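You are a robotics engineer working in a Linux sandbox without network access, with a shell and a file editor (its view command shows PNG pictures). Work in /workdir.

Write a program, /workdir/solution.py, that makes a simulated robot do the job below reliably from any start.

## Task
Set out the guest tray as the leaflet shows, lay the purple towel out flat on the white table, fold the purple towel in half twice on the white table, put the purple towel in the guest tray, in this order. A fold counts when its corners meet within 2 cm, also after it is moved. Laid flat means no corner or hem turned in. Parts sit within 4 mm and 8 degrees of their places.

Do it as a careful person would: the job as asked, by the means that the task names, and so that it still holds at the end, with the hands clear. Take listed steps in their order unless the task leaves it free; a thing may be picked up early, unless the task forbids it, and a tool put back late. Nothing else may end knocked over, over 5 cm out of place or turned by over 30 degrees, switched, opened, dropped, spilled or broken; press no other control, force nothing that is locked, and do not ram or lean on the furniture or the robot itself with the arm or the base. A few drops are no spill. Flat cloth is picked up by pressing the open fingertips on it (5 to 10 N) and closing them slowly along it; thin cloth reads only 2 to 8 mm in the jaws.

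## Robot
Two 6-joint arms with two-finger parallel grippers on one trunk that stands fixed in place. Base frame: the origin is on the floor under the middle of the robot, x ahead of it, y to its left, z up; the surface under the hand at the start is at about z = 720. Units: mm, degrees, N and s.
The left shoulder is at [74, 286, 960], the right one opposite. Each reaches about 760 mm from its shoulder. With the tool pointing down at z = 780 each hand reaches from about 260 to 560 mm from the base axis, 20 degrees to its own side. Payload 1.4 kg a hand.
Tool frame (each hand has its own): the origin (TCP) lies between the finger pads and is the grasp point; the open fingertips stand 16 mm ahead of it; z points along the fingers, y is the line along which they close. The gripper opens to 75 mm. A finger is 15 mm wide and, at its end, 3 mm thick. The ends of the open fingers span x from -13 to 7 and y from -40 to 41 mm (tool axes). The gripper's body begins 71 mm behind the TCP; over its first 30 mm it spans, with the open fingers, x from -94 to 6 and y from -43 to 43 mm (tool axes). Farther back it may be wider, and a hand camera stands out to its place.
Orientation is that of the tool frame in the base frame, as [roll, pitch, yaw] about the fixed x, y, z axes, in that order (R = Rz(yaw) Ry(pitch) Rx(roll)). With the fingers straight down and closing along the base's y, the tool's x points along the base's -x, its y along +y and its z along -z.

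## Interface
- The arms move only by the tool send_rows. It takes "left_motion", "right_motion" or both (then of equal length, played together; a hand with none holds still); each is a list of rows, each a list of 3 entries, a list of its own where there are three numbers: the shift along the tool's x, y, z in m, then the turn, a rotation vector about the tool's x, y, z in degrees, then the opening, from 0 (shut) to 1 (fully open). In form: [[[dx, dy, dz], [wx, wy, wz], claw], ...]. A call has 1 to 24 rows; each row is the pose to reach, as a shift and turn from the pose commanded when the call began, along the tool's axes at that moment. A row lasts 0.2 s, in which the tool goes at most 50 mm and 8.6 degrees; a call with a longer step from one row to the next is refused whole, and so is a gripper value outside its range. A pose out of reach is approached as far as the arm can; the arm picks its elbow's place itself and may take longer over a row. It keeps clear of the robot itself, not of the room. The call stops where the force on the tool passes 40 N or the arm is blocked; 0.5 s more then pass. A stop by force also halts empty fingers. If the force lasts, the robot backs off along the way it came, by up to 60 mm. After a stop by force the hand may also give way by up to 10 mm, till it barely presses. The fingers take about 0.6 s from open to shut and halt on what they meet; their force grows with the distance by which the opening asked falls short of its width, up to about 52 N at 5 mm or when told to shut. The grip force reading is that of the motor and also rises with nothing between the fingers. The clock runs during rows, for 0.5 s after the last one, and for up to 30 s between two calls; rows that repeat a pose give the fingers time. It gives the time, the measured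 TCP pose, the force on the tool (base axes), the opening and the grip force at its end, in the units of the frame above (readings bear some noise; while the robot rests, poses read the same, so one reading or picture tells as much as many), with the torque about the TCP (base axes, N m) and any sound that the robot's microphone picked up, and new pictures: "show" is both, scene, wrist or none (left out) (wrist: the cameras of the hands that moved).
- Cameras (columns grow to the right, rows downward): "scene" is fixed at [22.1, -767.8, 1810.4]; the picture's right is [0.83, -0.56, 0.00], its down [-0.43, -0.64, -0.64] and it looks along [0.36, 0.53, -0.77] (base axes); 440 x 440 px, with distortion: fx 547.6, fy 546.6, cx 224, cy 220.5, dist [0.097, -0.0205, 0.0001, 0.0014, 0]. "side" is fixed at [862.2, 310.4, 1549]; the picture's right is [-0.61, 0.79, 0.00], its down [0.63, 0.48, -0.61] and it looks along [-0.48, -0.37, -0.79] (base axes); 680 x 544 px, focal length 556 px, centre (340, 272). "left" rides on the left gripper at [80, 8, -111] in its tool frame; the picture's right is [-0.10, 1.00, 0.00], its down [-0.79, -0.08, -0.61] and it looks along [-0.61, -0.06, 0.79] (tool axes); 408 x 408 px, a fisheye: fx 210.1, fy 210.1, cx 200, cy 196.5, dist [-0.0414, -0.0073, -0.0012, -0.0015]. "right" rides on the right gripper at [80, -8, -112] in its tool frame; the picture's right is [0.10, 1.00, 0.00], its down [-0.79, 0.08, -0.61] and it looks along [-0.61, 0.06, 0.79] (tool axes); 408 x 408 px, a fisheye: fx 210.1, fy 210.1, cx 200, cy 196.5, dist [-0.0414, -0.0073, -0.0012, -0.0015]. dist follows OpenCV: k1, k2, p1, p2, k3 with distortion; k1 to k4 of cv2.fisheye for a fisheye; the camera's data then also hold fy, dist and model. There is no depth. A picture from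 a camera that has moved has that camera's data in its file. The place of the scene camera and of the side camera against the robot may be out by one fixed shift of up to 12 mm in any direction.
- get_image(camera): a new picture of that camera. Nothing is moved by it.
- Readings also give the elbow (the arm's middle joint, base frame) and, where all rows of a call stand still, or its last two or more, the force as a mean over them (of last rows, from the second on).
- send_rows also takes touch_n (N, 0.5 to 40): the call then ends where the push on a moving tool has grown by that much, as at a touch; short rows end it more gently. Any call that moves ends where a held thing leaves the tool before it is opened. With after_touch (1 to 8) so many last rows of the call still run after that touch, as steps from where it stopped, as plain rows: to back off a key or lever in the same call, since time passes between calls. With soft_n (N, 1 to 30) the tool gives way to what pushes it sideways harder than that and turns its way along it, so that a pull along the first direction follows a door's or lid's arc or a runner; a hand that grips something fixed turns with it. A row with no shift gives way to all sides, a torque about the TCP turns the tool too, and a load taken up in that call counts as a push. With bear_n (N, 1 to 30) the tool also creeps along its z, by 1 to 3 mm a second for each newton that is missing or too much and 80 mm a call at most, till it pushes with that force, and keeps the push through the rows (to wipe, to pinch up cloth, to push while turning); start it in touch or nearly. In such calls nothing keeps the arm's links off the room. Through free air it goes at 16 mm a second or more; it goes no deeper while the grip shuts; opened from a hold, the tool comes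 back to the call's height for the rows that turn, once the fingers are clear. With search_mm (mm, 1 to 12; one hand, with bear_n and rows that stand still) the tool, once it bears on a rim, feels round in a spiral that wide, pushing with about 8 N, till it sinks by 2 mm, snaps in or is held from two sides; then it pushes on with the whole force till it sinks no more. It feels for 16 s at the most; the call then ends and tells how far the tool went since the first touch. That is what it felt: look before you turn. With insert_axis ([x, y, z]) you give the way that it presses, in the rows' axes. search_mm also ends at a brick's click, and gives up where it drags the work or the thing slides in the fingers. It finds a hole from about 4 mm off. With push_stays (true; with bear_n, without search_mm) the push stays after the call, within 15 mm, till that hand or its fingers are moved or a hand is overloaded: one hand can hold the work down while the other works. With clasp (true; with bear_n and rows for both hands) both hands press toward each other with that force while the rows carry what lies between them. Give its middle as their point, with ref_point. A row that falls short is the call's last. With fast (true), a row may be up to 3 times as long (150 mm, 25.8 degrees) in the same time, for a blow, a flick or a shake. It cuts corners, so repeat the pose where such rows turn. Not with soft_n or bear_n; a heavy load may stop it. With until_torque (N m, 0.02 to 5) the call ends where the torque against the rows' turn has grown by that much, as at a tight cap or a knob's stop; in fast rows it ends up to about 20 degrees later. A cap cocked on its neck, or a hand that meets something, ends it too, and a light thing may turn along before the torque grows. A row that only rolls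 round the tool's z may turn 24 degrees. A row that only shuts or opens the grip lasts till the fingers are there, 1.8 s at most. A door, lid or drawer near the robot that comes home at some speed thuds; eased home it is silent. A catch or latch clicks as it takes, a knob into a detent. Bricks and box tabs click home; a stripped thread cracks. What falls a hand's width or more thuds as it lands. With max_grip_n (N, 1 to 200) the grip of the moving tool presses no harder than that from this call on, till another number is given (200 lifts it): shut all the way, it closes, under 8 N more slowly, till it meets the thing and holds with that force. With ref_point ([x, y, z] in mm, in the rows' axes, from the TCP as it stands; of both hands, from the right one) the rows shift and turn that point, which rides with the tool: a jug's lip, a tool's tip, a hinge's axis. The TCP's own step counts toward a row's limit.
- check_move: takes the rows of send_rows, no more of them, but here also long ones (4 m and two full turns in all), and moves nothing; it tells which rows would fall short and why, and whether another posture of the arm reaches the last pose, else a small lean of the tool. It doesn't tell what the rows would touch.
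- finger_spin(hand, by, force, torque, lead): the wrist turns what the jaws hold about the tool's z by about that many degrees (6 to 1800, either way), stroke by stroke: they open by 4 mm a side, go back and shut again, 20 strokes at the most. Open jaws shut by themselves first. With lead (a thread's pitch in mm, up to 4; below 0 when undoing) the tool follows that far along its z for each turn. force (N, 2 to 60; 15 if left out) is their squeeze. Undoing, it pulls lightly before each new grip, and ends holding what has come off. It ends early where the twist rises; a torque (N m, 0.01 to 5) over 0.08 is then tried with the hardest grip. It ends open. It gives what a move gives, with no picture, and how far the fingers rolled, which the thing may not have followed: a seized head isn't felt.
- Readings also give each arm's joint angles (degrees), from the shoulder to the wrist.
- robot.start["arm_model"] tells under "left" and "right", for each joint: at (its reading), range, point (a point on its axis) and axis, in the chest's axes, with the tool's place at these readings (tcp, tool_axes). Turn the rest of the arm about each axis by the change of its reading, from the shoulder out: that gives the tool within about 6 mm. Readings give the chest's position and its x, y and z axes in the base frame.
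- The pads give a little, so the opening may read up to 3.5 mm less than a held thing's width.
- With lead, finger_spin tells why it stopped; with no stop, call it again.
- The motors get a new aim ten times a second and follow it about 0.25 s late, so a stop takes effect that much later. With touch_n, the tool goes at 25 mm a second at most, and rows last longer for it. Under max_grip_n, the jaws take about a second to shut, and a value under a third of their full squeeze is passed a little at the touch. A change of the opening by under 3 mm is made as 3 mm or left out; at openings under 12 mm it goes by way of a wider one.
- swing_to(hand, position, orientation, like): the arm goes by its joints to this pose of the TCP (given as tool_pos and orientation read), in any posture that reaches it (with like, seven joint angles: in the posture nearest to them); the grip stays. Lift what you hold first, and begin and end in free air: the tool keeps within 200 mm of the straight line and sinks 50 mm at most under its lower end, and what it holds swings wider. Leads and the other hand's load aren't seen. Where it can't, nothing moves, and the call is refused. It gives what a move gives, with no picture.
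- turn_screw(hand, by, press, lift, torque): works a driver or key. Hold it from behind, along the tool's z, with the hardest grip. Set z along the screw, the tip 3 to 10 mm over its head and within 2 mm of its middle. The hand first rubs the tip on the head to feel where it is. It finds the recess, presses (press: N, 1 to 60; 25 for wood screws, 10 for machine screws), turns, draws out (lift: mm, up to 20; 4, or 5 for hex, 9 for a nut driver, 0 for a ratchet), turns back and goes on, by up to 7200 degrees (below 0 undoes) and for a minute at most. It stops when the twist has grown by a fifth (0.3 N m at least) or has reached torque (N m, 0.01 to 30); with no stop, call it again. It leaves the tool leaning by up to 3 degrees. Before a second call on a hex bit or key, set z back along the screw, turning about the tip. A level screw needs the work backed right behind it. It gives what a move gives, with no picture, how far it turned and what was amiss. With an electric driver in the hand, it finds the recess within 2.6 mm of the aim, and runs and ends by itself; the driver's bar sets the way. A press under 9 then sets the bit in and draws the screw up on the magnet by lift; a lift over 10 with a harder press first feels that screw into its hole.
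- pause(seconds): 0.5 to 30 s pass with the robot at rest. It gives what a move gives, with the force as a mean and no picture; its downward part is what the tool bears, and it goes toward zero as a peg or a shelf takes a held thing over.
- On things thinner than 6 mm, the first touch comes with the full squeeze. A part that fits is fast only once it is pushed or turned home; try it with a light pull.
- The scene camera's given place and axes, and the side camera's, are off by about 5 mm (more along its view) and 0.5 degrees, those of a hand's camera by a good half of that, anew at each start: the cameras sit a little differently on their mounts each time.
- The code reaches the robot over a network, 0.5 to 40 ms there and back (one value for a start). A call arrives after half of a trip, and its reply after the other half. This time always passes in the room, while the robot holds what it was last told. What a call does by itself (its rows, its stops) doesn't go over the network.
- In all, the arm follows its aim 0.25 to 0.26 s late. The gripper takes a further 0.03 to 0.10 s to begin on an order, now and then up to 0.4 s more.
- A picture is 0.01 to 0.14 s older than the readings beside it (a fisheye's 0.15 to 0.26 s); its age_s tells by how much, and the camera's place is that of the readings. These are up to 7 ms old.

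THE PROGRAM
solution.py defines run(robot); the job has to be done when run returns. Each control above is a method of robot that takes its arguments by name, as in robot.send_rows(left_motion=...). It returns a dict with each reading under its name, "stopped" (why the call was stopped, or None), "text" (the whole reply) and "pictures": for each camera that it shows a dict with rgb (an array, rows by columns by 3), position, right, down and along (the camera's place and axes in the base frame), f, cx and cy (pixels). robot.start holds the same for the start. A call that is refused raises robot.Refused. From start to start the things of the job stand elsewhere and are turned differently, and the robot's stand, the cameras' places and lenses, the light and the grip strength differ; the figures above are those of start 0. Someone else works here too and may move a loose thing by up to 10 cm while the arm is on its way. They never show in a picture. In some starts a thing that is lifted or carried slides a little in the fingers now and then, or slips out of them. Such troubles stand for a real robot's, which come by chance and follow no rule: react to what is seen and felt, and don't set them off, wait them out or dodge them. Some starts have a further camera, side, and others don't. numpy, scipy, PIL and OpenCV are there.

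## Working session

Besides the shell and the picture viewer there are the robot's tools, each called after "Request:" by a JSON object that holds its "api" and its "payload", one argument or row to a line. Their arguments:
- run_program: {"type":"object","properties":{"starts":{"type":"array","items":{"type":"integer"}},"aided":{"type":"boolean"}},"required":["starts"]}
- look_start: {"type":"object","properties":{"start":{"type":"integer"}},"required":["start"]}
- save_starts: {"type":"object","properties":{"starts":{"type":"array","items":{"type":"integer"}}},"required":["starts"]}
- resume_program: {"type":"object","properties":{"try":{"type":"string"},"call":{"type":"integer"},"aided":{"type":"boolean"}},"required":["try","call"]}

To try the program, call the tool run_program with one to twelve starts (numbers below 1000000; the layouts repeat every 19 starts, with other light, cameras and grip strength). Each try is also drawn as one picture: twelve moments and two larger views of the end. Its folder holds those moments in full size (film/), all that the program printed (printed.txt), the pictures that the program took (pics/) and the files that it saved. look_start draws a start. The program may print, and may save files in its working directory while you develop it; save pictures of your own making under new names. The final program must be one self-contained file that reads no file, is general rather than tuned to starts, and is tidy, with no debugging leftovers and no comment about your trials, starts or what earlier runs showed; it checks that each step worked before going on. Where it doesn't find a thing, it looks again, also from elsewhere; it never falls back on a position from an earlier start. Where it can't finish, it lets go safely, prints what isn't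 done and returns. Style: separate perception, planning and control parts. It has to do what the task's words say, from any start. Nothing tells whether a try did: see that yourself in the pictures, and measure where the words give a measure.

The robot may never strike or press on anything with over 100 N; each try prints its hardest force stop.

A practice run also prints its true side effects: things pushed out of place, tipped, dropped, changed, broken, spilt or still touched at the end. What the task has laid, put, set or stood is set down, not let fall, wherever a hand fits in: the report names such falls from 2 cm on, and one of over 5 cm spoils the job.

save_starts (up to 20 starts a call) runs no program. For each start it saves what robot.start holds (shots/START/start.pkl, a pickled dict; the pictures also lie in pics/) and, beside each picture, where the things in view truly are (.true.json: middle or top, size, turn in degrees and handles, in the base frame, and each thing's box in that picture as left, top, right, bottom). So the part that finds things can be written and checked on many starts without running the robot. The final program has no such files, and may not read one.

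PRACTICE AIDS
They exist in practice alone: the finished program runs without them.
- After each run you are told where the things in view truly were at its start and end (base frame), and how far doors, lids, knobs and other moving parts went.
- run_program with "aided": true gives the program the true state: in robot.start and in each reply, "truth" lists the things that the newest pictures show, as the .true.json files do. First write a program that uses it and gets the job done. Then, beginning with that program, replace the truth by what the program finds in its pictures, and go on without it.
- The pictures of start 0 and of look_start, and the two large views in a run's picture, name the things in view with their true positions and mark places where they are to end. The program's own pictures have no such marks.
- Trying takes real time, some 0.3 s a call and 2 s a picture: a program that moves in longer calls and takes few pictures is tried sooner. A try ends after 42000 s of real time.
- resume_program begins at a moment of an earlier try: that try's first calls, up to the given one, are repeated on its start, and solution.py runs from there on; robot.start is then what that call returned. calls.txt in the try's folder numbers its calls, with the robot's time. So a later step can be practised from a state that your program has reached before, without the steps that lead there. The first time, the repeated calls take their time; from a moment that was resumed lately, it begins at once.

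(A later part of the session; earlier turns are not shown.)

```bash
cd /workdir && cat src/m_towel.py exp/e22.py
```

```text
# =============================================================================
# The job: the towel
# =============================================================================

PINCH_PRESS = 8.0
PULL_PRESS = 5.0
TOUCH_PRESS = 2.0
LEAST_CLOTH = {1: 1.5, 2: 5.0, 4: 14.5}


class TowelWork:
    def __init__(self, body, scene):
        self.body, self.scene = body, scene
        self.left, self.right = body.left, body.right
        self.place = Workplace(scene.board)

    def park_right(self):
        arm = self.right
        arm.move(in_reach(arm.model, at_height(arm.pose.p, max(arm.pose.p[2], 870)), arm.pose.yaw - 180),
                 in_reach(arm.model, (330, self.place.board_side - 190, 920), 50.0))

    def park_right_far(self):
        self.right.move(in_reach(self.right.model, (200, -560, 950), -40.0))

    def survey(self, layers, xs):
        """The towel's outline, seen by the left hand from above these x; once more from higher up if need be."""
        arm, views = self.left, []
        for z, sideways in ((930, 0), (990, 50), (990, -50)):
            for x in sorted(xs, key=lambda x: abs(x - arm.pose.p[0])):
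                y = self.place.middle + (30 if layers < 2 else 0) + sideways
                arm.move(in_reach(arm.model, (x, y, z), 0.0), opening=0, dwell=2)
                views.append(self.scene.look(arm))
            towel = find_towel(ClothSight(*views), TABLE + layers * LAYER, *self.place.bounds)
            if towel is not None:
                trace("survey", towel.corners.astype(int).tolist(), towel.lengths, towel.widths, truth=True)  #dev
                self.sight = ClothSight(*views)
                return towel
        raise Trouble("the towel isn't found")

    def lay_flat(self):
        for _ in range(8):
            towel = self.survey(1, (340, 520))
            pulls = flattening_pulls(towel, self.place)
            if not pulls:
                return towel
            self.draw(next((pull for pull in pulls if pull.room(self.left.model) > 3), pulls[-1]))
        raise Trouble("the towel doesn't lie flat")

    def turn_doubled(self, towel):
        for _ in range(6):
            pull = next_turn(towel, self.place)
            if pull is None:
                return towel
            self.draw(pull, 2)
            towel = self.survey(2, (350, 480))
        raise Trouble("the towel isn't turned for its second fold")

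    def draw(self, pull, layers=1, force=PULL_PRESS, opening=FULL_OPENING):
        arm = self.left
        touch = pull.poses(arm.model, TABLE + 2 * layers)[0]
        arm.move(touch.shifted(UP * 70), touch.shifted(UP * 14), opening=opening)
        self.press({arm: touch}, force)
        z = TABLE + 2 * layers + arm.stand.p[2] - touch.p[2]
        arm.move(*pull.poses(arm.model, z)[1:], stride=20, swing=4, dwell=1)
        trace("drawn", *[(s[0], round(s[1])) for s in (pull.stations[0], pull.stations[-1])], arm.tip, arm.force, "z", round(z))  #dev
        arm.shift(UP * 6, rows=2, press=0)
        arm.shift(UP * 50)

    def press(self, poses, force):
        """Sets the fingertips down lightly at these poses, and then presses with about this force."""
        self.body.move({arm: [pose] for arm, pose in poses.items()}, rows=3, dwell=1, press=TOUCH_PRESS)
        trace("touched", *[(arm.tip, arm.force) for arm in poses])  #dev
        for _ in range(3):
            self.body.move({arm: [at_level(pose, arm.pose.p[2] - 1)] for arm, pose in poses.items()}, rows=2, press=force)
            trace("pressed", *[(arm.tip, arm.force) for arm in poses])  #dev
            if all(abs(arm.force[2] - force) < 2.5 or abs(arm.pose.p[2] - 1 - arm.stand.p[2]) < 1 for arm in poses):
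                return

    def pinch(self, arms, shift):
        """Shuts the pressed fingertips slowly, while the hands move by `shift`."""
        goals = {arm: [arm.stand.shifted(at_height(shift, 0))] for arm in arms}
        for _ in range(3):
            rows = max(2, round(max(arm.aim.opening for arm in arms) / 8))
            if not self.body.move(goals, rows=rows, dwell=1, opening=0, press=PINCH_PRESS):
                break
            for arm in arms:
                arm.aim.opening = arm.width
        trace("pinched", *[(arm.tip, arm.force, arm.width) for arm in arms])  #dev
        self.body.shift(arms, UP * 4, rows=2, opening=0, press=0)

    def take_edge(self, fold):
        for end in reversed(fold.ends):
            pose = fold.pinch_pose(end)
            end.arm.move(pose.shifted(UP * 90), pose.shifted(UP * 30), opening=fold.opening, dwell=2)
        ends = fold.ends
        for _ in range(3):
            for end in ends:
                lines = ClothSight(end.arm.picture()).corner(end.corner, -fold.way, fold.side(end), fold.top, 22.0, fold.hems)
                trace("corner", end.corner, lines and lines[0].meet(lines[1]), truth=True)  #dev
                if lines is not None:
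                    end.corner = lines[0].meet(lines[1])
            poses = {end.arm: fold.pinch_pose(end) for end in ends}
            self.body.move({arm: [pose.shifted(UP * 10)] for arm, pose in poses.items()}, rows=2)
            self.body.settle({arm: pose.shifted(UP * 10) for arm, pose in poses.items()}, tolerance=2.0, tries=1)
            self.press(poses, PINCH_PRESS)
            for arm in poses:
                if fold.layers == 1 and arm.force[2] > 4:
                    trace("touch", arm.side, round(arm.tip[2], 1), arm.force)  #dev
                    arm.learn_touch(TABLE + 1)
            self.pinch(list(poses), fold.way * fold.opening / 4)
            ends = [end for end in ends if end.arm.width < LEAST_CLOTH[fold.layers]]
            if not ends or _ == 2:
                return
            self.body.shift([end.arm for end in ends], UP * -3, rows=2, press=PULL_PRESS)
            self.spread({end.arm: poses[end.arm] for end in ends}, fold.opening)
        raise Trouble("the towel's edge isn't in the fingers")

    def spread(self, poses, opening):
        """Undoes a pinch: the fingers open while they press, back to where they stood, and rise."""
        self.body.move({arm: [at_level(pose, arm.stand.p[2])] for arm, pose in poses.items()}, rows=7, dwell=1, opening=opening)
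        trace("spread", *[(arm.tip, arm.force) for arm in poses])  #dev
        self.body.shift(list(poses), UP * 7, rows=2, press=0)
        self.body.move({arm: [pose.shifted(UP * 32)] for arm, pose in poses.items()}, dwell=2)

    def find_goals(self, fold, reach):
        sights = {}
        for end in fold.ends:
            sights[end] = ClothSight(end.arm.picture())
            lines = sights[end].corner(end.goal, fold.way, fold.side(end), fold.top, reach, fold.hems)
            trace("goal", end.goal, lines and lines[0].meet(lines[1]), truth=end is fold.ends[-1])  #dev
            if lines is not None:
                end.goal = lines[0].meet(lines[1])
        fold.square_to_goals()
        return sights

    def shortfall(self, fold, end, sight):
        """By how much the edge would stay short of its goal if it were laid down now."""
        ahead = (end.goal - end.arm.tip[:2]) @ fold.way
        inside = end.goal - fold.side(end) * 45
        loop = sight.edge(inside - fold.way * fold.length / 2, -fold.way, 60.0, fold.top + 3 * fold.layers, 30.0)
        by_loop = loop and 2 * (-loop.beyond(inside) - fold.length / 2 + 4)
        expected = 2 * STRIPE_PITCH + (0.8 * by_loop if loop else 15)
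        stripe = fold.layers == 1 and sight.stripe(inside - fold.way * expected, fold.way, 60.0, fold.top + 6, 24.0) or None
        by_stripe = stripe and stripe.beyond(inside) - 2 * STRIPE_PITCH
        trace("short", end.arm.side, "loop", by_loop and round(by_loop, 1), "stripe", by_stripe and round(by_stripe, 1), "tip", round(ahead), round((end.goal - end.arm.tip[:2]) @ fold.side(end)), round(end.arm.tip[2]), "w", end.arm.width)  #dev
        if stripe is None:
            return ahead - end.hover
        return (1 - end.trust) * (ahead - end.hover) + end.trust * (by_stripe - TUNE["stripe", end.flank])

    def fold(self, fold):
        self.take_edge(fold)
        self.body.move(fold.raised(), stride=24, swing=6, dwell=2)
        self.find_goals(fold, 45.0)
        self.body.move({end.arm: fold.arc(end) for end in fold.ends}, stride=22, swing=6, dwell=2)
        for reach in (26.0, 14.0, 14.0):
            sights = self.find_goals(fold, reach)
            missing = {end: self.shortfall(fold, end, sights[end]) for end in fold.ends}
            short = {end: (end.goal - end.arm.tip[:2]) @ fold.way - np.clip(missing[end], -8, 20) for end in fold.ends}
            if max(missing.values()) < 8 or fold.layers == 2:
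                break
            self.body.move({end.arm: [fold.pose(end, short[end] + max(3.0, -missing[end]), fold.hover)] for end in fold.ends}, rows=2, dwell=1)
        if fold.layers == 2:
            short = {end: TUNE["tip", end.flank] + TUNE["on", 2] for end in fold.ends}
        self.body.move({end.arm: [fold.pose(end, short[end] - TUNE["on", fold.layers], TUNE["low", fold.layers])] for end in fold.ends}, rows=3, dwell=2)
        sights = self.find_goals(fold, 12.0)  #dev
        [self.shortfall(fold, end, sights[end]) for end in fold.ends]  #dev
        self.unroll([end.arm for end in fold.ends], fold.way)

    def unroll(self, arms, way):
        """Opens the fingers with the trailing one at rest, then lets that one sweep the tuck open."""
        self.body.move({arm: [arm.pose.shifted(at_height(way * TUNE["sweep"][0], 4))] for arm in arms}, rows=4, dwell=1, opening=44)
        self.body.move({arm: [arm.pose.shifted(at_height(way * TUNE["sweep"][1], 22)), arm.pose.shifted(at_height(way * TUNE["sweep"][1], 110))]
                        for arm in arms}, stride=20)

    def fold_once(self, towel):
        self.fold(Fold(towel, 1, self.place, self.left, self.right))
        self.park_right()
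        return self.survey(2, (430,))

    def fold_again(self, towel):
        self.last = Fold(towel, 2, self.place, self.left, self.right)
        self.fold(self.last)
        self.park_right()
        return self.survey(4, (410,))

    def carry(self, towel):
        arm = self.left
        self.park_right_far()
        carry = Carry(towel, self.scene.tray, arm.model)
        pose = carry.pinch_pose()
        arm.move(pose.shifted(UP * 100), pose.shifted(UP * 25), opening=FULL_OPENING, dwell=1)
        self.take_stack(pose, -towel.left)
        self.lay_stack(carry, carry.way_over(arm.pose, -towel.left))
        return carry

    def take_stack(self, pose, to_hems):
        arm = self.left
        for _ in range(3):
            arm.settle(pose.shifted(UP * 25), tolerance=2.0, tries=1)
            self.press({arm: pose}, PINCH_PRESS)
            self.pinch([arm], to_hems * TUNE["still"])
            if arm.width > LEAST_CLOTH[4] or _ == 2:
                break
            arm.shift(UP * -3, rows=2, press=PULL_PRESS)
            self.spread({arm: pose}, FULL_OPENING)
        arm.picture()  #dev
        trace("held", arm.tip, arm.width, truth=True)  #dev

    def lay_stack(self, carry, way_over):
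        arm = self.left
        arm.move(*way_over, stride=26, swing=6, dwell=2)
        self.scene.look(arm)
        trace("over", arm.tip, arm.width, truth=True)  #dev
        arm.move(*carry.way_down(), stride=16, swing=5, dwell=1)
        arm.picture()  #dev
        trace("down", arm.tip, arm.width, arm.force, truth=True)  #dev
        self.press({arm: carry.pose(0, 0)}, PULL_PRESS)
        self.spread({arm: carry.pose(-TUNE["still"], 0)}, FULL_OPENING)
#      still tail across drag aside
VAR=[(34,20,0,150,0),(34,20,0,170,0),(34,20,0,160,25),(34,30,-6,160,0),(0,30,0,160,0),(34,10,0,160,25)]
I={0:0,2:1,3:2,4:3,5:4,6:5,7:1,8:2,9:3,10:0,13:4,16:5}.get(START%19,0);v=VAR[I]
TUNE={("on",1):14,("on",2):12,("low",1):14,("low",2):14,"sweep":(22,15),('bite',1):30,('bite',2):44,('outside',1):18,('outside',2):18,**dict(zip(('still','tail','across','drag','aside'),v)),('stripe',1):7,('stripe',-1):3,'per lean':.35,
 ('right',1):(12,30,21,55,.4),('left',1):(0,20,-1,43,.85),('right',2):(25,26,-13,0,0),('left',2):(-20,26,-7,0,0),
 ('back',1,1):0,('back',1,-1):0,('back',2,-1):5,('back',2,1):1,('tip',-1):43,('tip',1):41,('tilt',1):0,('tilt',2):5}
def fake_towel(rec,w,scene):
        C=[np.array(rec.truth['purple towel']['own_corners'])[:,:2]];p=w.place
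        def rect(c,hx,hy,h=0,hems=(True,False)): return Outline([np.array(c)+turned(vec(a*hx,b*hy),h) for a,b in((1,-1),(1,1),(-1,1),(-1,-1))],1,hems)
        seq=[Outline(C[0],1,(True,False)),rect((p.near+205,p.middle),205,135),rect((394,p.middle),102,135),rect((432,p.middle+90),102,135,-43),rect(p.turned,135,102,4,(False,True))]+[rect((392,p.turned[1]),68,102,0,(False,True))]*5
        if C[0][:2,0].mean()<p.far-30: seq.insert(1,rect((p.far-120,p.middle),120,135))
        globals()['find_towel']=lambda *a:seq.pop(0)
        ClothSight.corner=ClothSight.edge=ClothSight.stripe=lambda *a,**k:None;scene.look=lambda a:a.picture()
def experiment(robot):
    rec,body,scene,L,R=begin(robot)
    w=TowelWork(body,scene)
    if rec.fake: fake_towel(rec,w,scene)
    say('variant',(-1,*v),'yb',w.place.board_side)
    w.park_right()
    t=w.lay_flat();rec.towel('FLAT')
    t=w.fold_once(t);rec.towel('FOLD1')
    t=w.turn_doubled(t);rec.towel('TURNED')
    t=w.fold_again(t);rec.towel('FOLD2');rec.state(body,scene)
    c=w.carry(t);L.picture();rec.towel('END')
    for k in range(2):
        TUNE['drag'],TUNE['aside']=((160,25),(145,0),(175,10))[(START+k)%3];say('again',TUNE['drag'],TUNE['aside'])
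        w.take_stack(c.pose(-TUNE['still'],0),-c.way);w.lay_stack(c,[L.pose.shifted(UP*20),c.pose(80,114),c.pose(TUNE['drag']+12,200)]);L.picture();rec.towel('END')
    L.move(c.pose(30,150),dwell=2);L.picture()
```

```bash
cd /workdir && cat src/i_towel_plan.py src/f_towel.py
```

```text
# =============================================================================
# Planning: the towel
# =============================================================================

AHEAD, LEFT = vec(1.0, 0.0), vec(0.0, 1.0)


def turned(way, degrees):
    return turn([0, 0, degrees])[:2, :2] @ way


class Workplace:
    """Where the towel is worked on: left of the board, clear of the robot, in reach of both hands."""

    def __init__(self, board):
        self.board_side = board.p[1] + BOARD_HALF[1]
        self.right = float(np.clip(20.0, self.board_side + 45, self.board_side + 100))
        self.middle = self.right + TOWEL_WIDTH / 2
        self.near = max(240.0, board.p[0] - BOARD_HALF[0] - 10)
        self.far = 682.0
        self.fold_lines = {1: 292.0, 2: 312.0}
        self.turned = vec(428.0, self.middle - 20)
        self.bounds = vec(130.0, self.board_side - 120), vec(800.0, self.board_side + 520)


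class Pull:
    """Fingertips pressed on the cloth draw it along. They begin at `start`, and each leg adds stations."""

    def __init__(self, start, yaw):
        self.stations = [(start, yaw)]

    def by(self, shift, swing=0.0):
        start, yaw = self.stations[-1]
        count = math.ceil(max(norm(shift) / 45, abs(swing) / 12))
        self.stations += [(start + shift * k / count, yaw + swing * k / count) for k in range(1, count + 1)]
        return self

    def around(self, lever, swing):
        """Swings about the point that lies `lever` from the fingers."""
        start, yaw = self.stations[-1]
        for angle in np.linspace(0, swing, math.ceil(abs(swing) / 12) + 1)[1:]:
            self.stations.append((start + lever - turned(lever, angle), yaw + angle))
        return self

    def poses(self, model, z):
        poses = []
        for place, yaw in self.stations:
            clear_of_body = min(0.0, (place[0] - 295) * 0.3) * max(0.0, math.cos(math.radians(yaw)))
            poses.append(tips_level_at(model, at_height(place, z), yaw, clear_of_body))
        return poses

    def room(self, model):
        return min(model.room(pose) for pose in self.poses(model, TABLE))


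def flattening_pulls(towel, place):
    """Pulls that take the towel further toward lying flat in its place, the best first; none once it does."""
    far, near = (towel.far_right + towel.far_left) / 2, (towel.near_right + towel.near_left) / 2
    far_way = -left_of(unit(towel.far_left - towel.far_right))
    near_way = -left_of(unit(towel.near_left - towel.near_right))
    slack = TOWEL_LENGTH - towel.lengths
    misplaced = (min(towel.near_right[0], towel.near_left[0]) < 218 or towel.near_right[0] > place.near + 75
                 or abs(heading(near_way)) > 14 or not -30 < near[1] - place.middle < 45)
    if slack.max() < 14 and not misplaced:
        return []
    room_ahead = place.far - far[0]
    if slack.min() > 40 or misplaced:
        ends = [(far - far_way * 22, far_way, vec(place.far - 22, place.middle + 10)),
                (near + near_way * 22, near_way, vec(place.near + 10, place.middle))]
        return [Pull(start, heading(way)).by(end - start, -heading(way)) for start, way, end in ends[0 if room_ahead > 30 else 1:]]
    ends = [(near + near_way * 22, -towel.ahead), (far - far_way * 22, towel.ahead)]
    side = towel.left * (1 if slack[1] > slack[0] else -1)
    return [Pull(start + side * aside, heading(towel.ahead)).by(way * (slack.max() + 25))
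            for aside in (80, 40) for start, way in (ends if near[0] - place.near > room_ahead else ends[::-1])]


def tow(towel, swing, target):
    """The pull that turns the towel by `swing` and takes its middle nearest to the target.

    Drawn by one edge, the cloth follows like a trailer: it stays flat, and turns about a point beyond its middle.
    """
    choices = []
    for way, half in zip((towel.ahead, towel.left, -towel.ahead, -towel.left), np.tile(towel.half, 2)):
        hitch = half - 30
        pivot = 0.32 * norm(towel.half) ** 2 / hitch
        rest = target - towel.middle - pivot * (turned(way, swing) - way)
        drawn = way * np.clip(rest @ way, 0, 140)
        yaw = wrap(heading(way) + swing / 2 + 20, 180) - 20 - swing / 2
        choices.append((norm(rest - drawn), Pull(towel.middle + way * hitch, yaw).by(drawn).around(-way * (hitch + pivot), swing)))
    return min(choices, key=lambda choice: choice[0])[1]


def next_turn(towel, place):
    """The pull that takes the doubled towel further toward lying with its hems on the right; None once it does."""
    across_stripes = towel.ahead if towel.hems[0] else towel.left
    swing = -45 - wrap(heading(across_stripes) + 45, 180)
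    if abs(swing) > 65:
        return tow(towel, swing / 2, towel.middle + vec(38 if swing < 0 else -5, 90))
    off = towel.middle - place.turned
    if abs(swing) < 14 and min(towel.near_left[0], towel.near_right[0]) > 262 and off[0] < 50 and abs(off[1]) < 38:
        return None
    return tow(towel, swing, place.turned)


def tilted(pose, way, degrees):
    """Turned about its fingertips so that the finger toward `way` stands higher."""
    tips, rotation = pose.outward(UP * FINGERTIP), turn(vec(way[1], -way[0], 0) * degrees)
    return Pose(tips + rotation @ (pose.p - tips), rotation @ pose.R)


class End:
    """One end of the edge that a fold takes over, with the corner that it has to meet."""

    def __init__(self, arm, corner, flank, lean, inset, drift, hover, trust):
        self.arm, self.corner, self.flank, self.lean, self.inset, self.drift = arm, corner, flank, lean, inset, drift
        self.hover, self.trust = hover, trust
        self.goal = None


class Fold:
    """The near edge is pinched near both its ends, lifted, and laid over onto the far edge.

    One finger stands on the table and one on the cloth, `bite` from the edge. The tuck between them
    unrolls the way the edge is carried.
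    """

    def __init__(self, towel, layers, place, left, right):
        self.layers, self.hems, self.way = layers, towel.hems, towel.ahead
        self.length = TOWEL_LENGTH if layers == 1 else TOWEL_WIDTH
        self.bite = TUNE["bite", layers]
        self.opening = self.bite + TUNE["outside", layers]
        self.top = TABLE + layers * LAYER
        self.free = self.length / 2 - self.bite
        self.hover = 58.0 if layers == 1 else 48.0
        self.ends = [End(right, towel.near_right, -1, *TUNE["right", layers]), End(left, towel.near_left, 1, *TUNE["left", layers])]
        self.middle = towel.middle + self.way * (place.fold_lines[layers] - towel.middle[0]) / self.way[0]

    def side(self, end):
        return left_of(self.way) * end.flank

    @property
    def yaw(self):
        return heading(self.way) + 90

    def pinch_pose(self, end):
        middle = end.corner + self.way * (self.bite - self.opening / 2) - self.side(end) * end.inset
        level = tips_level_at(end.arm.model, at_height(middle, TABLE + self.layers), self.yaw, end.lean)
        return tilted(level, self.way, TUNE["tilt", self.layers])

    def raised(self):
        """Poses that lift the edge and draw the rest of the cloth till its middle is near the fold's line."""
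        span = norm(self.ends[0].arm.tip[:2] - self.ends[-1].arm.tip[:2]) + sum(end.inset for end in self.ends)
        poses = {}
        for end in self.ends:
            place = self.middle - self.way * 38 + self.side(end) * (span / 2 - end.inset)
            end.goal = place + self.way * (self.length / 2 + 38) + self.side(end) * end.inset
            high = tips_at(end.arm.model, at_height(place, TABLE + 1.42 * self.free - 19), self.yaw, end.lean)
            poses[end.arm] = [end.arm.pose.shifted(UP * 30), high]
        return poses

    def square_to_goals(self):
        self.way = left_of(unit(self.ends[0].goal - self.ends[1].goal))

    def pose(self, end, short, height):
        place = end.goal - self.way * short - self.side(end) * end.inset + left_of(self.way) * end.drift
        pose = tips_at(end.arm.model, at_height(place, self.top + height), self.yaw, end.lean)
        if self.layers == 1 and end.flank < 0:
            return pose.shifted(at_height(left_of(self.way) * TUNE["per lean"] * (lean_of(pose) - 21), 0))
        return pose

    def arc(self, end):
        """Keeps the lifted cloth just slack enough that the fold doesn't roll beyond the middle."""
        heights = np.linspace(self.free, self.hover, 4)
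        return [self.pose(end, height + self.bite + spare + TUNE['back', self.layers, end.flank], height) for height, spare in zip(heights, (22, 4, -8, -17))]


class Carry:
    """The folded towel is pinched from above near its closed end, hung from there, and laid into the bay.

    It is lifted toward its hems and set down away from them, so that the loose ends always trail.
    """

    LIFT = 190.0

    def __init__(self, towel, tray, model):
        self.model, self.towel = model, towel
        from_end = TUNE["tail"] + FULL_OPENING / 2
        self.grip = (towel.far_left + towel.near_left) / 2 - towel.left * from_end + towel.ahead * TUNE["across"]
        self.way, self.yaw = tray.R[:2, 0], tray.yaw - 90
        self.rest = tray.outward(at_height(BAY + vec(TOWEL_LENGTH / 4 - from_end - TUNE["still"] + 12, 8 - TUNE["across"]), TRAY_FLOOR + 11))
        self.lean = lean_of(tips_level_at(model, self.rest + at_height(self.way * TUNE["still"], 0), self.yaw))

    def pinch_pose(self):
        return tips_level_at(self.model, at_height(self.grip, TABLE + 11), heading(self.towel.ahead), min(self.lean, 25.0))

    def pose(self, short, height):
        aside = left_of(self.way) * TUNE["aside"] * max(short, 0) / TUNE["drag"]
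        return tips_at(self.model, self.rest + at_height(-self.way * short - aside, height), self.yaw, self.lean)

    def way_over(self, start, to_hems):
        lifts = [start.shifted(at_height(to_hems * along * TUNE["drag"], up * self.LIFT))
                 for along, up in ((0.0, 0.1), (0.5, 0.6), (0.8, 1.1))]
        return lifts + [self.pose(TUNE["drag"] + 12, 1.05 * self.LIFT)]

    def way_down(self):
        return [self.pose(along * TUNE["drag"], up * self.LIFT) for along, up in ((1.0, 0.8), (0.62, 0.55), (0.25, 0.27), (0.0, 0.06))]


def at_level(pose, z):
    return Pose(at_height(pose.p, z), pose.R)


# =============================================================================
# Perception: the towel
# =============================================================================

CLOTH_RIM = 2.5
HEM_BAND = 7.5


def left_of(way):
    return vec(-way[1], way[0])


class Line:
    """A line on the table through `point`; `normal` points off the cloth."""

    def __init__(self, point, normal):
        self.point, self.normal = np.array(point[:2], float), unit(normal)

    def beyond(self, point):
        return float((point[:2] - self.point) @ self.normal)

    def moved(self, distance):
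        return Line(self.point + self.normal * distance, self.normal)

    def foot(self, point):
        return point[:2] - self.normal * self.beyond(point)

    def meet(self, other):
        return np.linalg.solve([self.normal, other.normal], [self.normal @ self.point, other.normal @ other.point])


class ClothSight:
    """What a few pictures show of the purple cloth, asked for by places in the world."""

    def __init__(self, *views):
        self.views = views
        self.layers = []
        for view in views:
            purple = np.clip(view.saturation / 0.3 - 0.5, 0, 1) * view.coloured(268, 27, 0.0, 25)
            self.layers.append(np.dstack([purple, view.unknown()]).astype(np.float32))

    def purple(self, places, z):
        """From 0 to 1 at each place, as the nearest camera that sees it has it; nan where none does."""
        points = np.concatenate([places, np.full(places.shape[:-1] + (1,), z)], axis=-1)
        result, nearest = np.full(places.shape[:-1], np.nan), np.full(places.shape[:-1], np.inf)
        for view, layers in zip(self.views, self.layers):
            values = sample(layers, view.project(points))
            distance = np.linalg.norm(points - view.camera.p, axis=-1)
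            better = (values[..., 1] < 0.1) & (distance < nearest)
            result[better], nearest[better] = values[..., 0][better], distance[better]
        return result

    def border(self, middle, normal, length, z, reach=20.0, outermost=False):
        """The line near `middle` where the purple ends toward `normal`; None if it isn't seen."""
        along, offsets = np.arange(-length / 2, length / 2 + 1, 3.0), np.arange(-reach - 10, reach + 4, 0.5)
        side = left_of(normal)
        profiles = self.purple(middle + along[:, None, None] * side + offsets[None, :, None] * normal, z)
        found = []
        for place, profile in zip(along, profiles):
            ends = [k for k in np.flatnonzero((profile[:-1] > 0.5) & (profile[1:] <= 0.5))
                    if 20 <= k < len(offsets) - 6 and (profile[k - 20:k] > 0.5).all() and (profile[k + 1:k + 6] <= 0.5).all()]
            if ends:
                found.append((place, offsets[ends].max() if outermost else min(offsets[ends], key=abs)))
        if len(found) < 5:
            return None
        places, shifts = np.array(found).T
        weights = (np.abs(shifts - np.median(shifts)) < 4 + 0.1 * length) * 1.0
        design = np.c_[np.ones(len(places)), places]
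        for scale in (6.0, 3.0, 2.0, 2.0):
            shift, slope = np.linalg.solve(design.T @ (design * weights[:, None]) + np.diag([1e-6, 150.0]),
                                           design.T @ (weights * shifts))
            weights = 1 / (1 + ((shifts - shift - slope * places) / scale) ** 2) ** 2
        if weights.sum() < 3.5:
            return None
        return Line(middle + normal * (shift + 0.25), normal - slope * side)

    def edge(self, middle, normal, length, z, reach=20.0, hem=False):
        """An outer edge of the cloth. At a hem a white band lies beyond the purple."""
        line = self.border(middle, normal, length, z, reach, outermost=not hem)
        return line and line.moved(HEM_BAND if hem else -CLOTH_RIM)

    def stripe(self, middle, normal, length, z, reach=28.0):
        near = self.border(middle - normal * STRIPE_WIDTH / 2, normal, length, z, reach)
        far = near and self.border(near.point + near.normal * STRIPE_WIDTH, -near.normal, length, z, 7.0)
        return far and Line((near.point + far.point) / 2, near.normal - far.normal)

    def corner(self, guess, way, side, z, reach, hems):
        """The edges that face `way` and `side` and meet near the guess; None unless both are seen."""
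        lines = [Line(guess, way), Line(guess, side)]
        for search in (reach, 8.0):
            for k in (1, 0):
                own, other = lines[k], lines[1 - k]
                middle = own.foot(own.meet(other) - other.normal * 45)
                lines[k] = self.edge(middle, own.normal, 66.0, z, search, hems[k])
                if lines[k] is None:
                    return None
        return lines


class Outline:
    """The towel as it lies: its corners far right, far left, near left and near right, and the area it covers.

    `hems` tells whether the stripes run along its far edge, and whether along its right one.
    """

    def __init__(self, corners, area, hems):
        self.corners, self.area, self.hems = np.array(corners), area, hems
        self.far_right, self.far_left, self.near_left, self.near_right = self.corners
        self.middle = self.corners.mean(axis=0)
        self.ahead = unit(self.far_right + self.far_left - self.near_left - self.near_right)
        self.left = left_of(self.ahead)
        self.half = vec(self.ahead @ (self.far_right + self.far_left - 2 * self.middle),
                        self.left @ (self.far_left + self.near_left - 2 * self.middle)) / 2
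        self.lengths = vec(norm(self.far_right - self.near_right), norm(self.far_left - self.near_left))
        self.widths = vec(norm(self.near_left - self.near_right), norm(self.far_left - self.far_right))


def find_towel(sight, z, near_corner, far_corner):
    """The outline of the largest piece of purple cloth between these bounds; None unless it is seen well."""
    cell = 2.0
    places = np.stack(np.meshgrid(*[np.arange(low, high, cell) for low, high in zip(near_corner, far_corner)],
                                  indexing="ij"), axis=-1)
    purple = sight.purple(places, z)
    cloth = cv2.morphologyEx((purple > 0.5).astype(np.uint8), cv2.MORPH_OPEN, np.ones((3, 3)))
    cloth = ndimage.binary_fill_holes(cv2.morphologyEx(cloth, cv2.MORPH_CLOSE, np.ones((11, 11)), borderValue=0))
    labels, count = ndimage.label(cloth)
    if count == 0:
        return None
    cloth = labels == 1 + np.argmax(np.bincount(labels.ravel())[1:])
    around = ndimage.binary_dilation(cloth, iterations=3) & ~cloth
    if cloth.sum() * cell ** 2 < 12000 or np.isnan(purple[around]).mean() > 0.25:
        return None
    slopes = np.array(np.gradient(cv2.GaussianBlur(np.nan_to_num(purple, nan=1.0), (0, 0), 1.5)))
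    across_stripes = np.sum((slopes[0] + 1j * slopes[1])[ndimage.binary_erosion(cloth, iterations=6)] ** 2)
    grain = np.angle(across_stripes, deg=True) / 2
    ahead, hems = direction(wrap(grain, 90.0)), (abs(grain) < 45, abs(grain) >= 45)
    points, corners = places[cloth], []
    for end, flank in ((1, -1), (1, 1), (-1, 1), (-1, -1)):
        way, side = ahead * end, left_of(ahead) * flank
        rough = points[np.argmax(points @ (way + side))]
        lines = sight.corner(rough, way, side, z, 14.0, hems)
        fine = rough if lines is None else lines[0].meet(lines[1])
        corners.append(fine if norm(fine - rough) < 14 else rough)
    return Outline(corners, cloth.sum() * cell ** 2, hems)
```

```bash
cd /workdir && cat src/g_kinematics.py
```

```text
# =============================================================================
# The arm's model: kinematics, and how far the true hand is from the read one
# =============================================================================


def read_pose(readings, side):
    axes = Rotation.from_euler("xyz", readings[side + "_orientation"], degrees=True).as_matrix()
    return Pose(readings[side + "_tool_pos"], axes)


class ArmModel:
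    """An arm's chain with its errors: joint offsets, sag under its weight, and shifts at the base and the hand."""

    SPREAD = np.r_[[5.0], [3.0] * 5, [0.7] * 3, [15.0] * 3, [4.0] * 3, [1.0] * 3]
    USUAL = np.r_[np.zeros(6), 1.0, -1.3, 1.3, np.zeros(9)]
    UNEXPLAINED = np.diag(vec(0.6, 0.6, 0.6, 0.12, 0.12, 0.12) ** 2)
    FRICTION_LAG = vec(0.16, 0.43, 0.33, 0.16, 0.2, 0.27)
    # The readings are unreliable near a straight elbow and near the stop of the wrist's pitch.
    KEEP_OFF = np.array([[0, 0], [0, 0], [39, 0], [0, -6], [0, 0], [0, 0]])
    STIFFNESS = vec(80.0, 70.0, 80.0, 22.0, 16.0, 16.0)

    def __init__(self, start, side):
        model = start["arm_model"][side]
        self.moving = [i for i, axis in enumerate(model["axis"]) if norm(axis) > 0.5]
        self.zero = np.array(model["at"])[self.moving]
        self.limits = np.array(model["range"])[self.moving] + self.KEEP_OFF
        self.points = np.array(model["point"])[self.moving]
        self.axes = np.array([unit(model["axis"][i]) for i in self.moving])
        self.chest = Pose(start["chest position"], np.array(start["chest axes"]).T)
        self.tool = Pose(model["tcp"], Rotation.from_matrix(np.array(model["tool_axes"]).T).as_matrix())
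        self.errors = self.USUAL.copy()
        self.sightings = []

    @property
    def base(self):
        return self.chest.outward(self.points[0])

    def chain(self, joints):
        """The read pose of the hand, and a point on each joint's axis with that axis."""
        frame, points, axes = self.chest, [], []
        for point, axis, angle in zip(self.points, self.axes, joints - self.zero):
            points.append(frame.outward(point))
            axes.append(frame.R @ axis)
            rotation = turn(axis * angle)
            frame = frame @ Pose(point - rotation @ point, rotation)
        return frame @ self.tool, np.array(points), np.array(axes)

    def true_chain(self, joints, errors=None):
        errors = self.errors if errors is None else errors
        hand, points, axes = self.chain(joints)
        levers = np.array([points[4], points[4], hand.p]) - points[1:4]
        weight = (axes[1:4, 1] * levers[:, 0] - axes[1:4, 0] * levers[:, 1]) / 300.0
        hand, points, axes = self.chain(joints + errors[:6] + np.r_[0, weight * errors[6:9], 0, 0])
        return hand.shifted(errors[9:12]) @ Pose(errors[12:15], turn(errors[15:])), points + errors[9:12], axes

    def lead(self, joints, slack, press):
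        """Degrees by which the aim must be ahead of each joint, against its friction and to press down."""
        hand, points, axes = self.chain(joints)
        torques = -press * np.cross(axes, hand.outward(UP * FINGERTIP) - points)[:, 2] / 1000
        return self.FRICTION_LAG * slack + np.degrees(torques / self.STIFFNESS)

    def solve(self, target, joints, chain=None):
        """Joint angles near the given ones that put the hand at the target; None if there are none."""
        for _ in range(25):
            hand, points, axes = (chain or self.true_chain)(joints)
            miss = hand.step_to(target)
            if norm(miss) < 0.03:
                return joints
            slopes = np.vstack([np.radians(np.cross(axes, hand.p - points)).T, axes.T])
            step = np.linalg.solve(slopes.T @ slopes + 1e-3 * np.eye(6), slopes.T @ miss)
            joints = joints + step * min(1.0, 25.0 / np.abs(step).max())
        return None

    def room(self, target):
        """Degrees that the tightest joint has left with the hand at the target; negative if out of reach."""
        outward = heading(target.p - self.base)
        sense = self.axes[0, 2]
        rest = self.zero[0] + sense * wrap(outward - heading(self.tool.p - self.points[0]))
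        roll = self.zero[5] + np.sign(self.axes[5, 2]) * wrap(
            heading(target.R[:, 1]) - heading(self.tool.R[:, 1]) - sense * (rest - self.zero[0]))
        joints = self.solve(target, vec(rest, 35.0, 90.0, 45.0, 90.0, roll))
        if joints is None:
            return -1.0
        return self.to_stops(joints).min()

    def to_stops(self, joints):
        """Degrees that each joint has left, whether it is where it reads or where it seems to be."""
        both = np.array([joints, joints + self.errors[:6]])
        return np.minimum(both - self.limits[:, 0], self.limits[:, 1] - both).min(axis=0)

    def joints_of(self, readings, side):
        """Joint angles that agree with the finer reading of the tool's pose."""
        rough = np.array(readings[side + "_joint angles"], float)[self.moving]
        fine = self.solve(read_pose(readings, side), rough, self.chain)
        return rough if fine is None else fine

    def learn(self, joints, mount, camera, information):
        """Takes in a camera pose that a picture has shown."""
        covariance = 0.5 * np.linalg.inv(information + 1e-5 * np.eye(6)) + self.UNEXPLAINED
        weight = np.linalg.cholesky(np.linalg.inv(covariance)).T
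        self._refit(lambda errors: weight @ (self.true_chain(joints, errors)[0] @ mount).step_to(camera))

    def learn_height(self, joints, point, z):
        """Takes in the height at which a point of the hand has touched."""
        self._refit(lambda errors: (z - self.true_chain(joints, errors)[0].outward([point])[:, 2]) / 0.7)

    def _refit(self, miss):
        steps = 0.05 * np.eye(len(self.errors))
        for _ in range(3):
            here = miss(self.errors)
            slopes = np.stack([(here - miss(self.errors + step)) / 0.05 for step in steps], axis=1)
            newest = (slopes, here + slopes @ self.errors)
            rows = np.vstack([s[0] for s in self.sightings + [newest]] + [np.diag(1 / self.SPREAD)])
            sides = np.concatenate([s[1] for s in self.sightings + [newest]] + [self.USUAL / self.SPREAD])
            self.errors = np.linalg.lstsq(rows, sides, rcond=None)[0]
        self.sightings.append(newest)
```

```bash
cd /workdir && for s in 0 3 5; do d=$(ls -d runs/027_start* | sed -n "$((s+1))p"); echo $d; awk '/plan soap dish/{f=1} f{print} /check/{if(f){exit}}' $d/out.txt | cut -c1-150 | head -24; done; cat t76.py | head -40
```

```text
runs/027_start0
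#120 t=223 w=788 plan soap dish hand -88 0 16.0 to [341,-226,734]
#122 t=228 w=805   watch soap dish [-1,-11,0] | err [-1,-1,0] seat [33,-97,-6] tilt 0
#124 t=230 w=811   watch soap dish [-2,0,0] | err [-1,-1,0] seat [33,-97,-6] tilt 0
#128 t=235 w=828 shut 3.5 [5,7,5] | err [-3,-1,0] seat [35,-97,-6] tilt 0
#131 t=240 w=847   load 73 92 [6,376,231] | err [-1,-2,-1] seat [0,0,32] tilt 0
#133 t=241 w=856   load 58 71 [12,376,232] | err [-1,-1,-1] seat [-1,1,11] tilt 1
   #134 t=242.5 stopped in row 1 (right hand): the force on the tool changed by as much as was asked; the  
#134 t=242 w=863 down -2.0 | err [-2,-1,10] seat [0,1,0] tilt 0
#135 t=242 w=864   load 60 65 [12,376,222] | err [-1,0,-1] seat [0,1,0] tilt 0
#136 t=244 w=868 open 16.5 | err [-2,0,-1] seat [0,1,0] tilt 0
#138 t=245 w=874 check 81 91 | err [-1,-4,-3] seat [0,1,0] tilt 0
runs/027_start15
#104 t=183 w=699 plan soap dish hand -88 0 26.0 to [341,-326,734]
#107 t=192 w=717   watch soap dish [5,-3,0] | err [0,-1,0] seat [34,-97,-6] tilt 0
#109 t=193 w=724   watch soap dish [-2,5,0] | err [0,0,0] seat [34,-97,-6] tilt 0
#113 t=199 w=742 shut 3.5 [-6,14,-6] | err [-1,0,0] seat [35,-97,-6] tilt 0
#116 t=204 w=760   load 88 94 [-9,375,221] | err [0,0,-1] seat [3,-1,34] tilt 1
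#118 t=205 w=769   load 64 76 [-9,375,223] | err [0,-1,-1] seat [1,0,9] tilt 0
   #120 t=207.8 stopped in row 1 (right hand): the force on the tool changed by as much as was asked; the  
#120 t=208 w=779 down -0.2 | err [1,-2,8] seat [0,1,0] tilt 0
#121 t=208 w=780   load 59 70 [-5,375,220] | err [0,-1,-1] seat [0,1,0] tilt 0
#122 t=209 w=783 open 16.5 | err [0,-1,0] seat [0,1,0] tilt 0
#124 t=211 w=788 check 88 92 | err [-1,-1,0] seat [0,1,0] tilt 0
runs/027_start3
#99 t=174 w=638 plan soap dish hand -88 0 26.0 to [291,-376,734]
#101 t=178 w=647   watch soap dish [1,-10,0] | err [0,-1,0] seat [34,-97,-6] tilt 0
#103 t=179 w=652   watch soap dish [-4,8,0] | err [0,0,0] seat [34,-97,-6] tilt 0
#108 t=186 w=676 shut 3.4 [-3,50,-4] | err [-6,-1,-1] seat [40,-96,-6] tilt 1
#111 t=191 w=692   load 91 98 [-8,374,224] | err [0,-1,0] seat [2,-2,33] tilt 0
#113 t=192 w=698   load 61 73 [-6,374,223] | err [0,0,-1] seat [-1,0,10] tilt 1
   #115 t=194.5 stopped in row 1 (right hand): the force on the tool changed by as much as was asked; the  
#115 t=194 w=708 down -0.8 | err [-2,1,9] seat [1,-1,0] tilt 0
#116 t=194 w=710   load 61 73 [-5,374,217] | err [0,0,0] seat [1,-1,0] tilt 0
#117 t=196 w=714 open 17.4 | err [-1,0,0] seat [1,-1,0] tilt 0
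#119 t=197 w=721 check 89 95 | err [0,0,0] seat [1,-1,0] tilt 0
from dbg import *
import lib
rows=[];ims=[]
for k in (0,1,3,4,7,8,9,14,15):
    for v in shots(f'027_start{k}',('check_seat',),('soap dish',)):
        parts=true_parts(v);p=parts[4];t=v.truth[NAMES[p.name]];T=np.array(v.truth['bamboo guest tray']['centre'])
        ps=PartSight(v,Sc(v),parts);seat=v.tray@Pose(p.seat);true=np.r_[np.array(t['centre'][:2])-T[:2]-p.seat[:2],t['centre'][2]-742,t['tilt']]
        o=[]
        for lib.SUNK in (1.0,-1.0):
          for sp in (STANDING,vec(8,8,3,2,2,12)):
            s=ps.fit(p,seat,sp,(8,5,3,2,2));off=seat.inverse()@s.pose;o.append(f'{off.outward(UP*8)-UP*8} {tilt_of(off):.0f} {s.agreeing}/{s.in_sight}'.ljust(30))
        rows.append((true[2]>1,f'{k:2} {v.n} {str(true).ljust(22)}'+'|'.join(o)))
        if len(ims)<6 and v.n<200 and k<8: ims.append(outline(v,p,seat,sc=3)[:640,150:1050][::2,::2])
for r in sorted(rows)[::2]: print(r[1])
cv2.imwrite('tmp/a.png',grid(ims,3))
```

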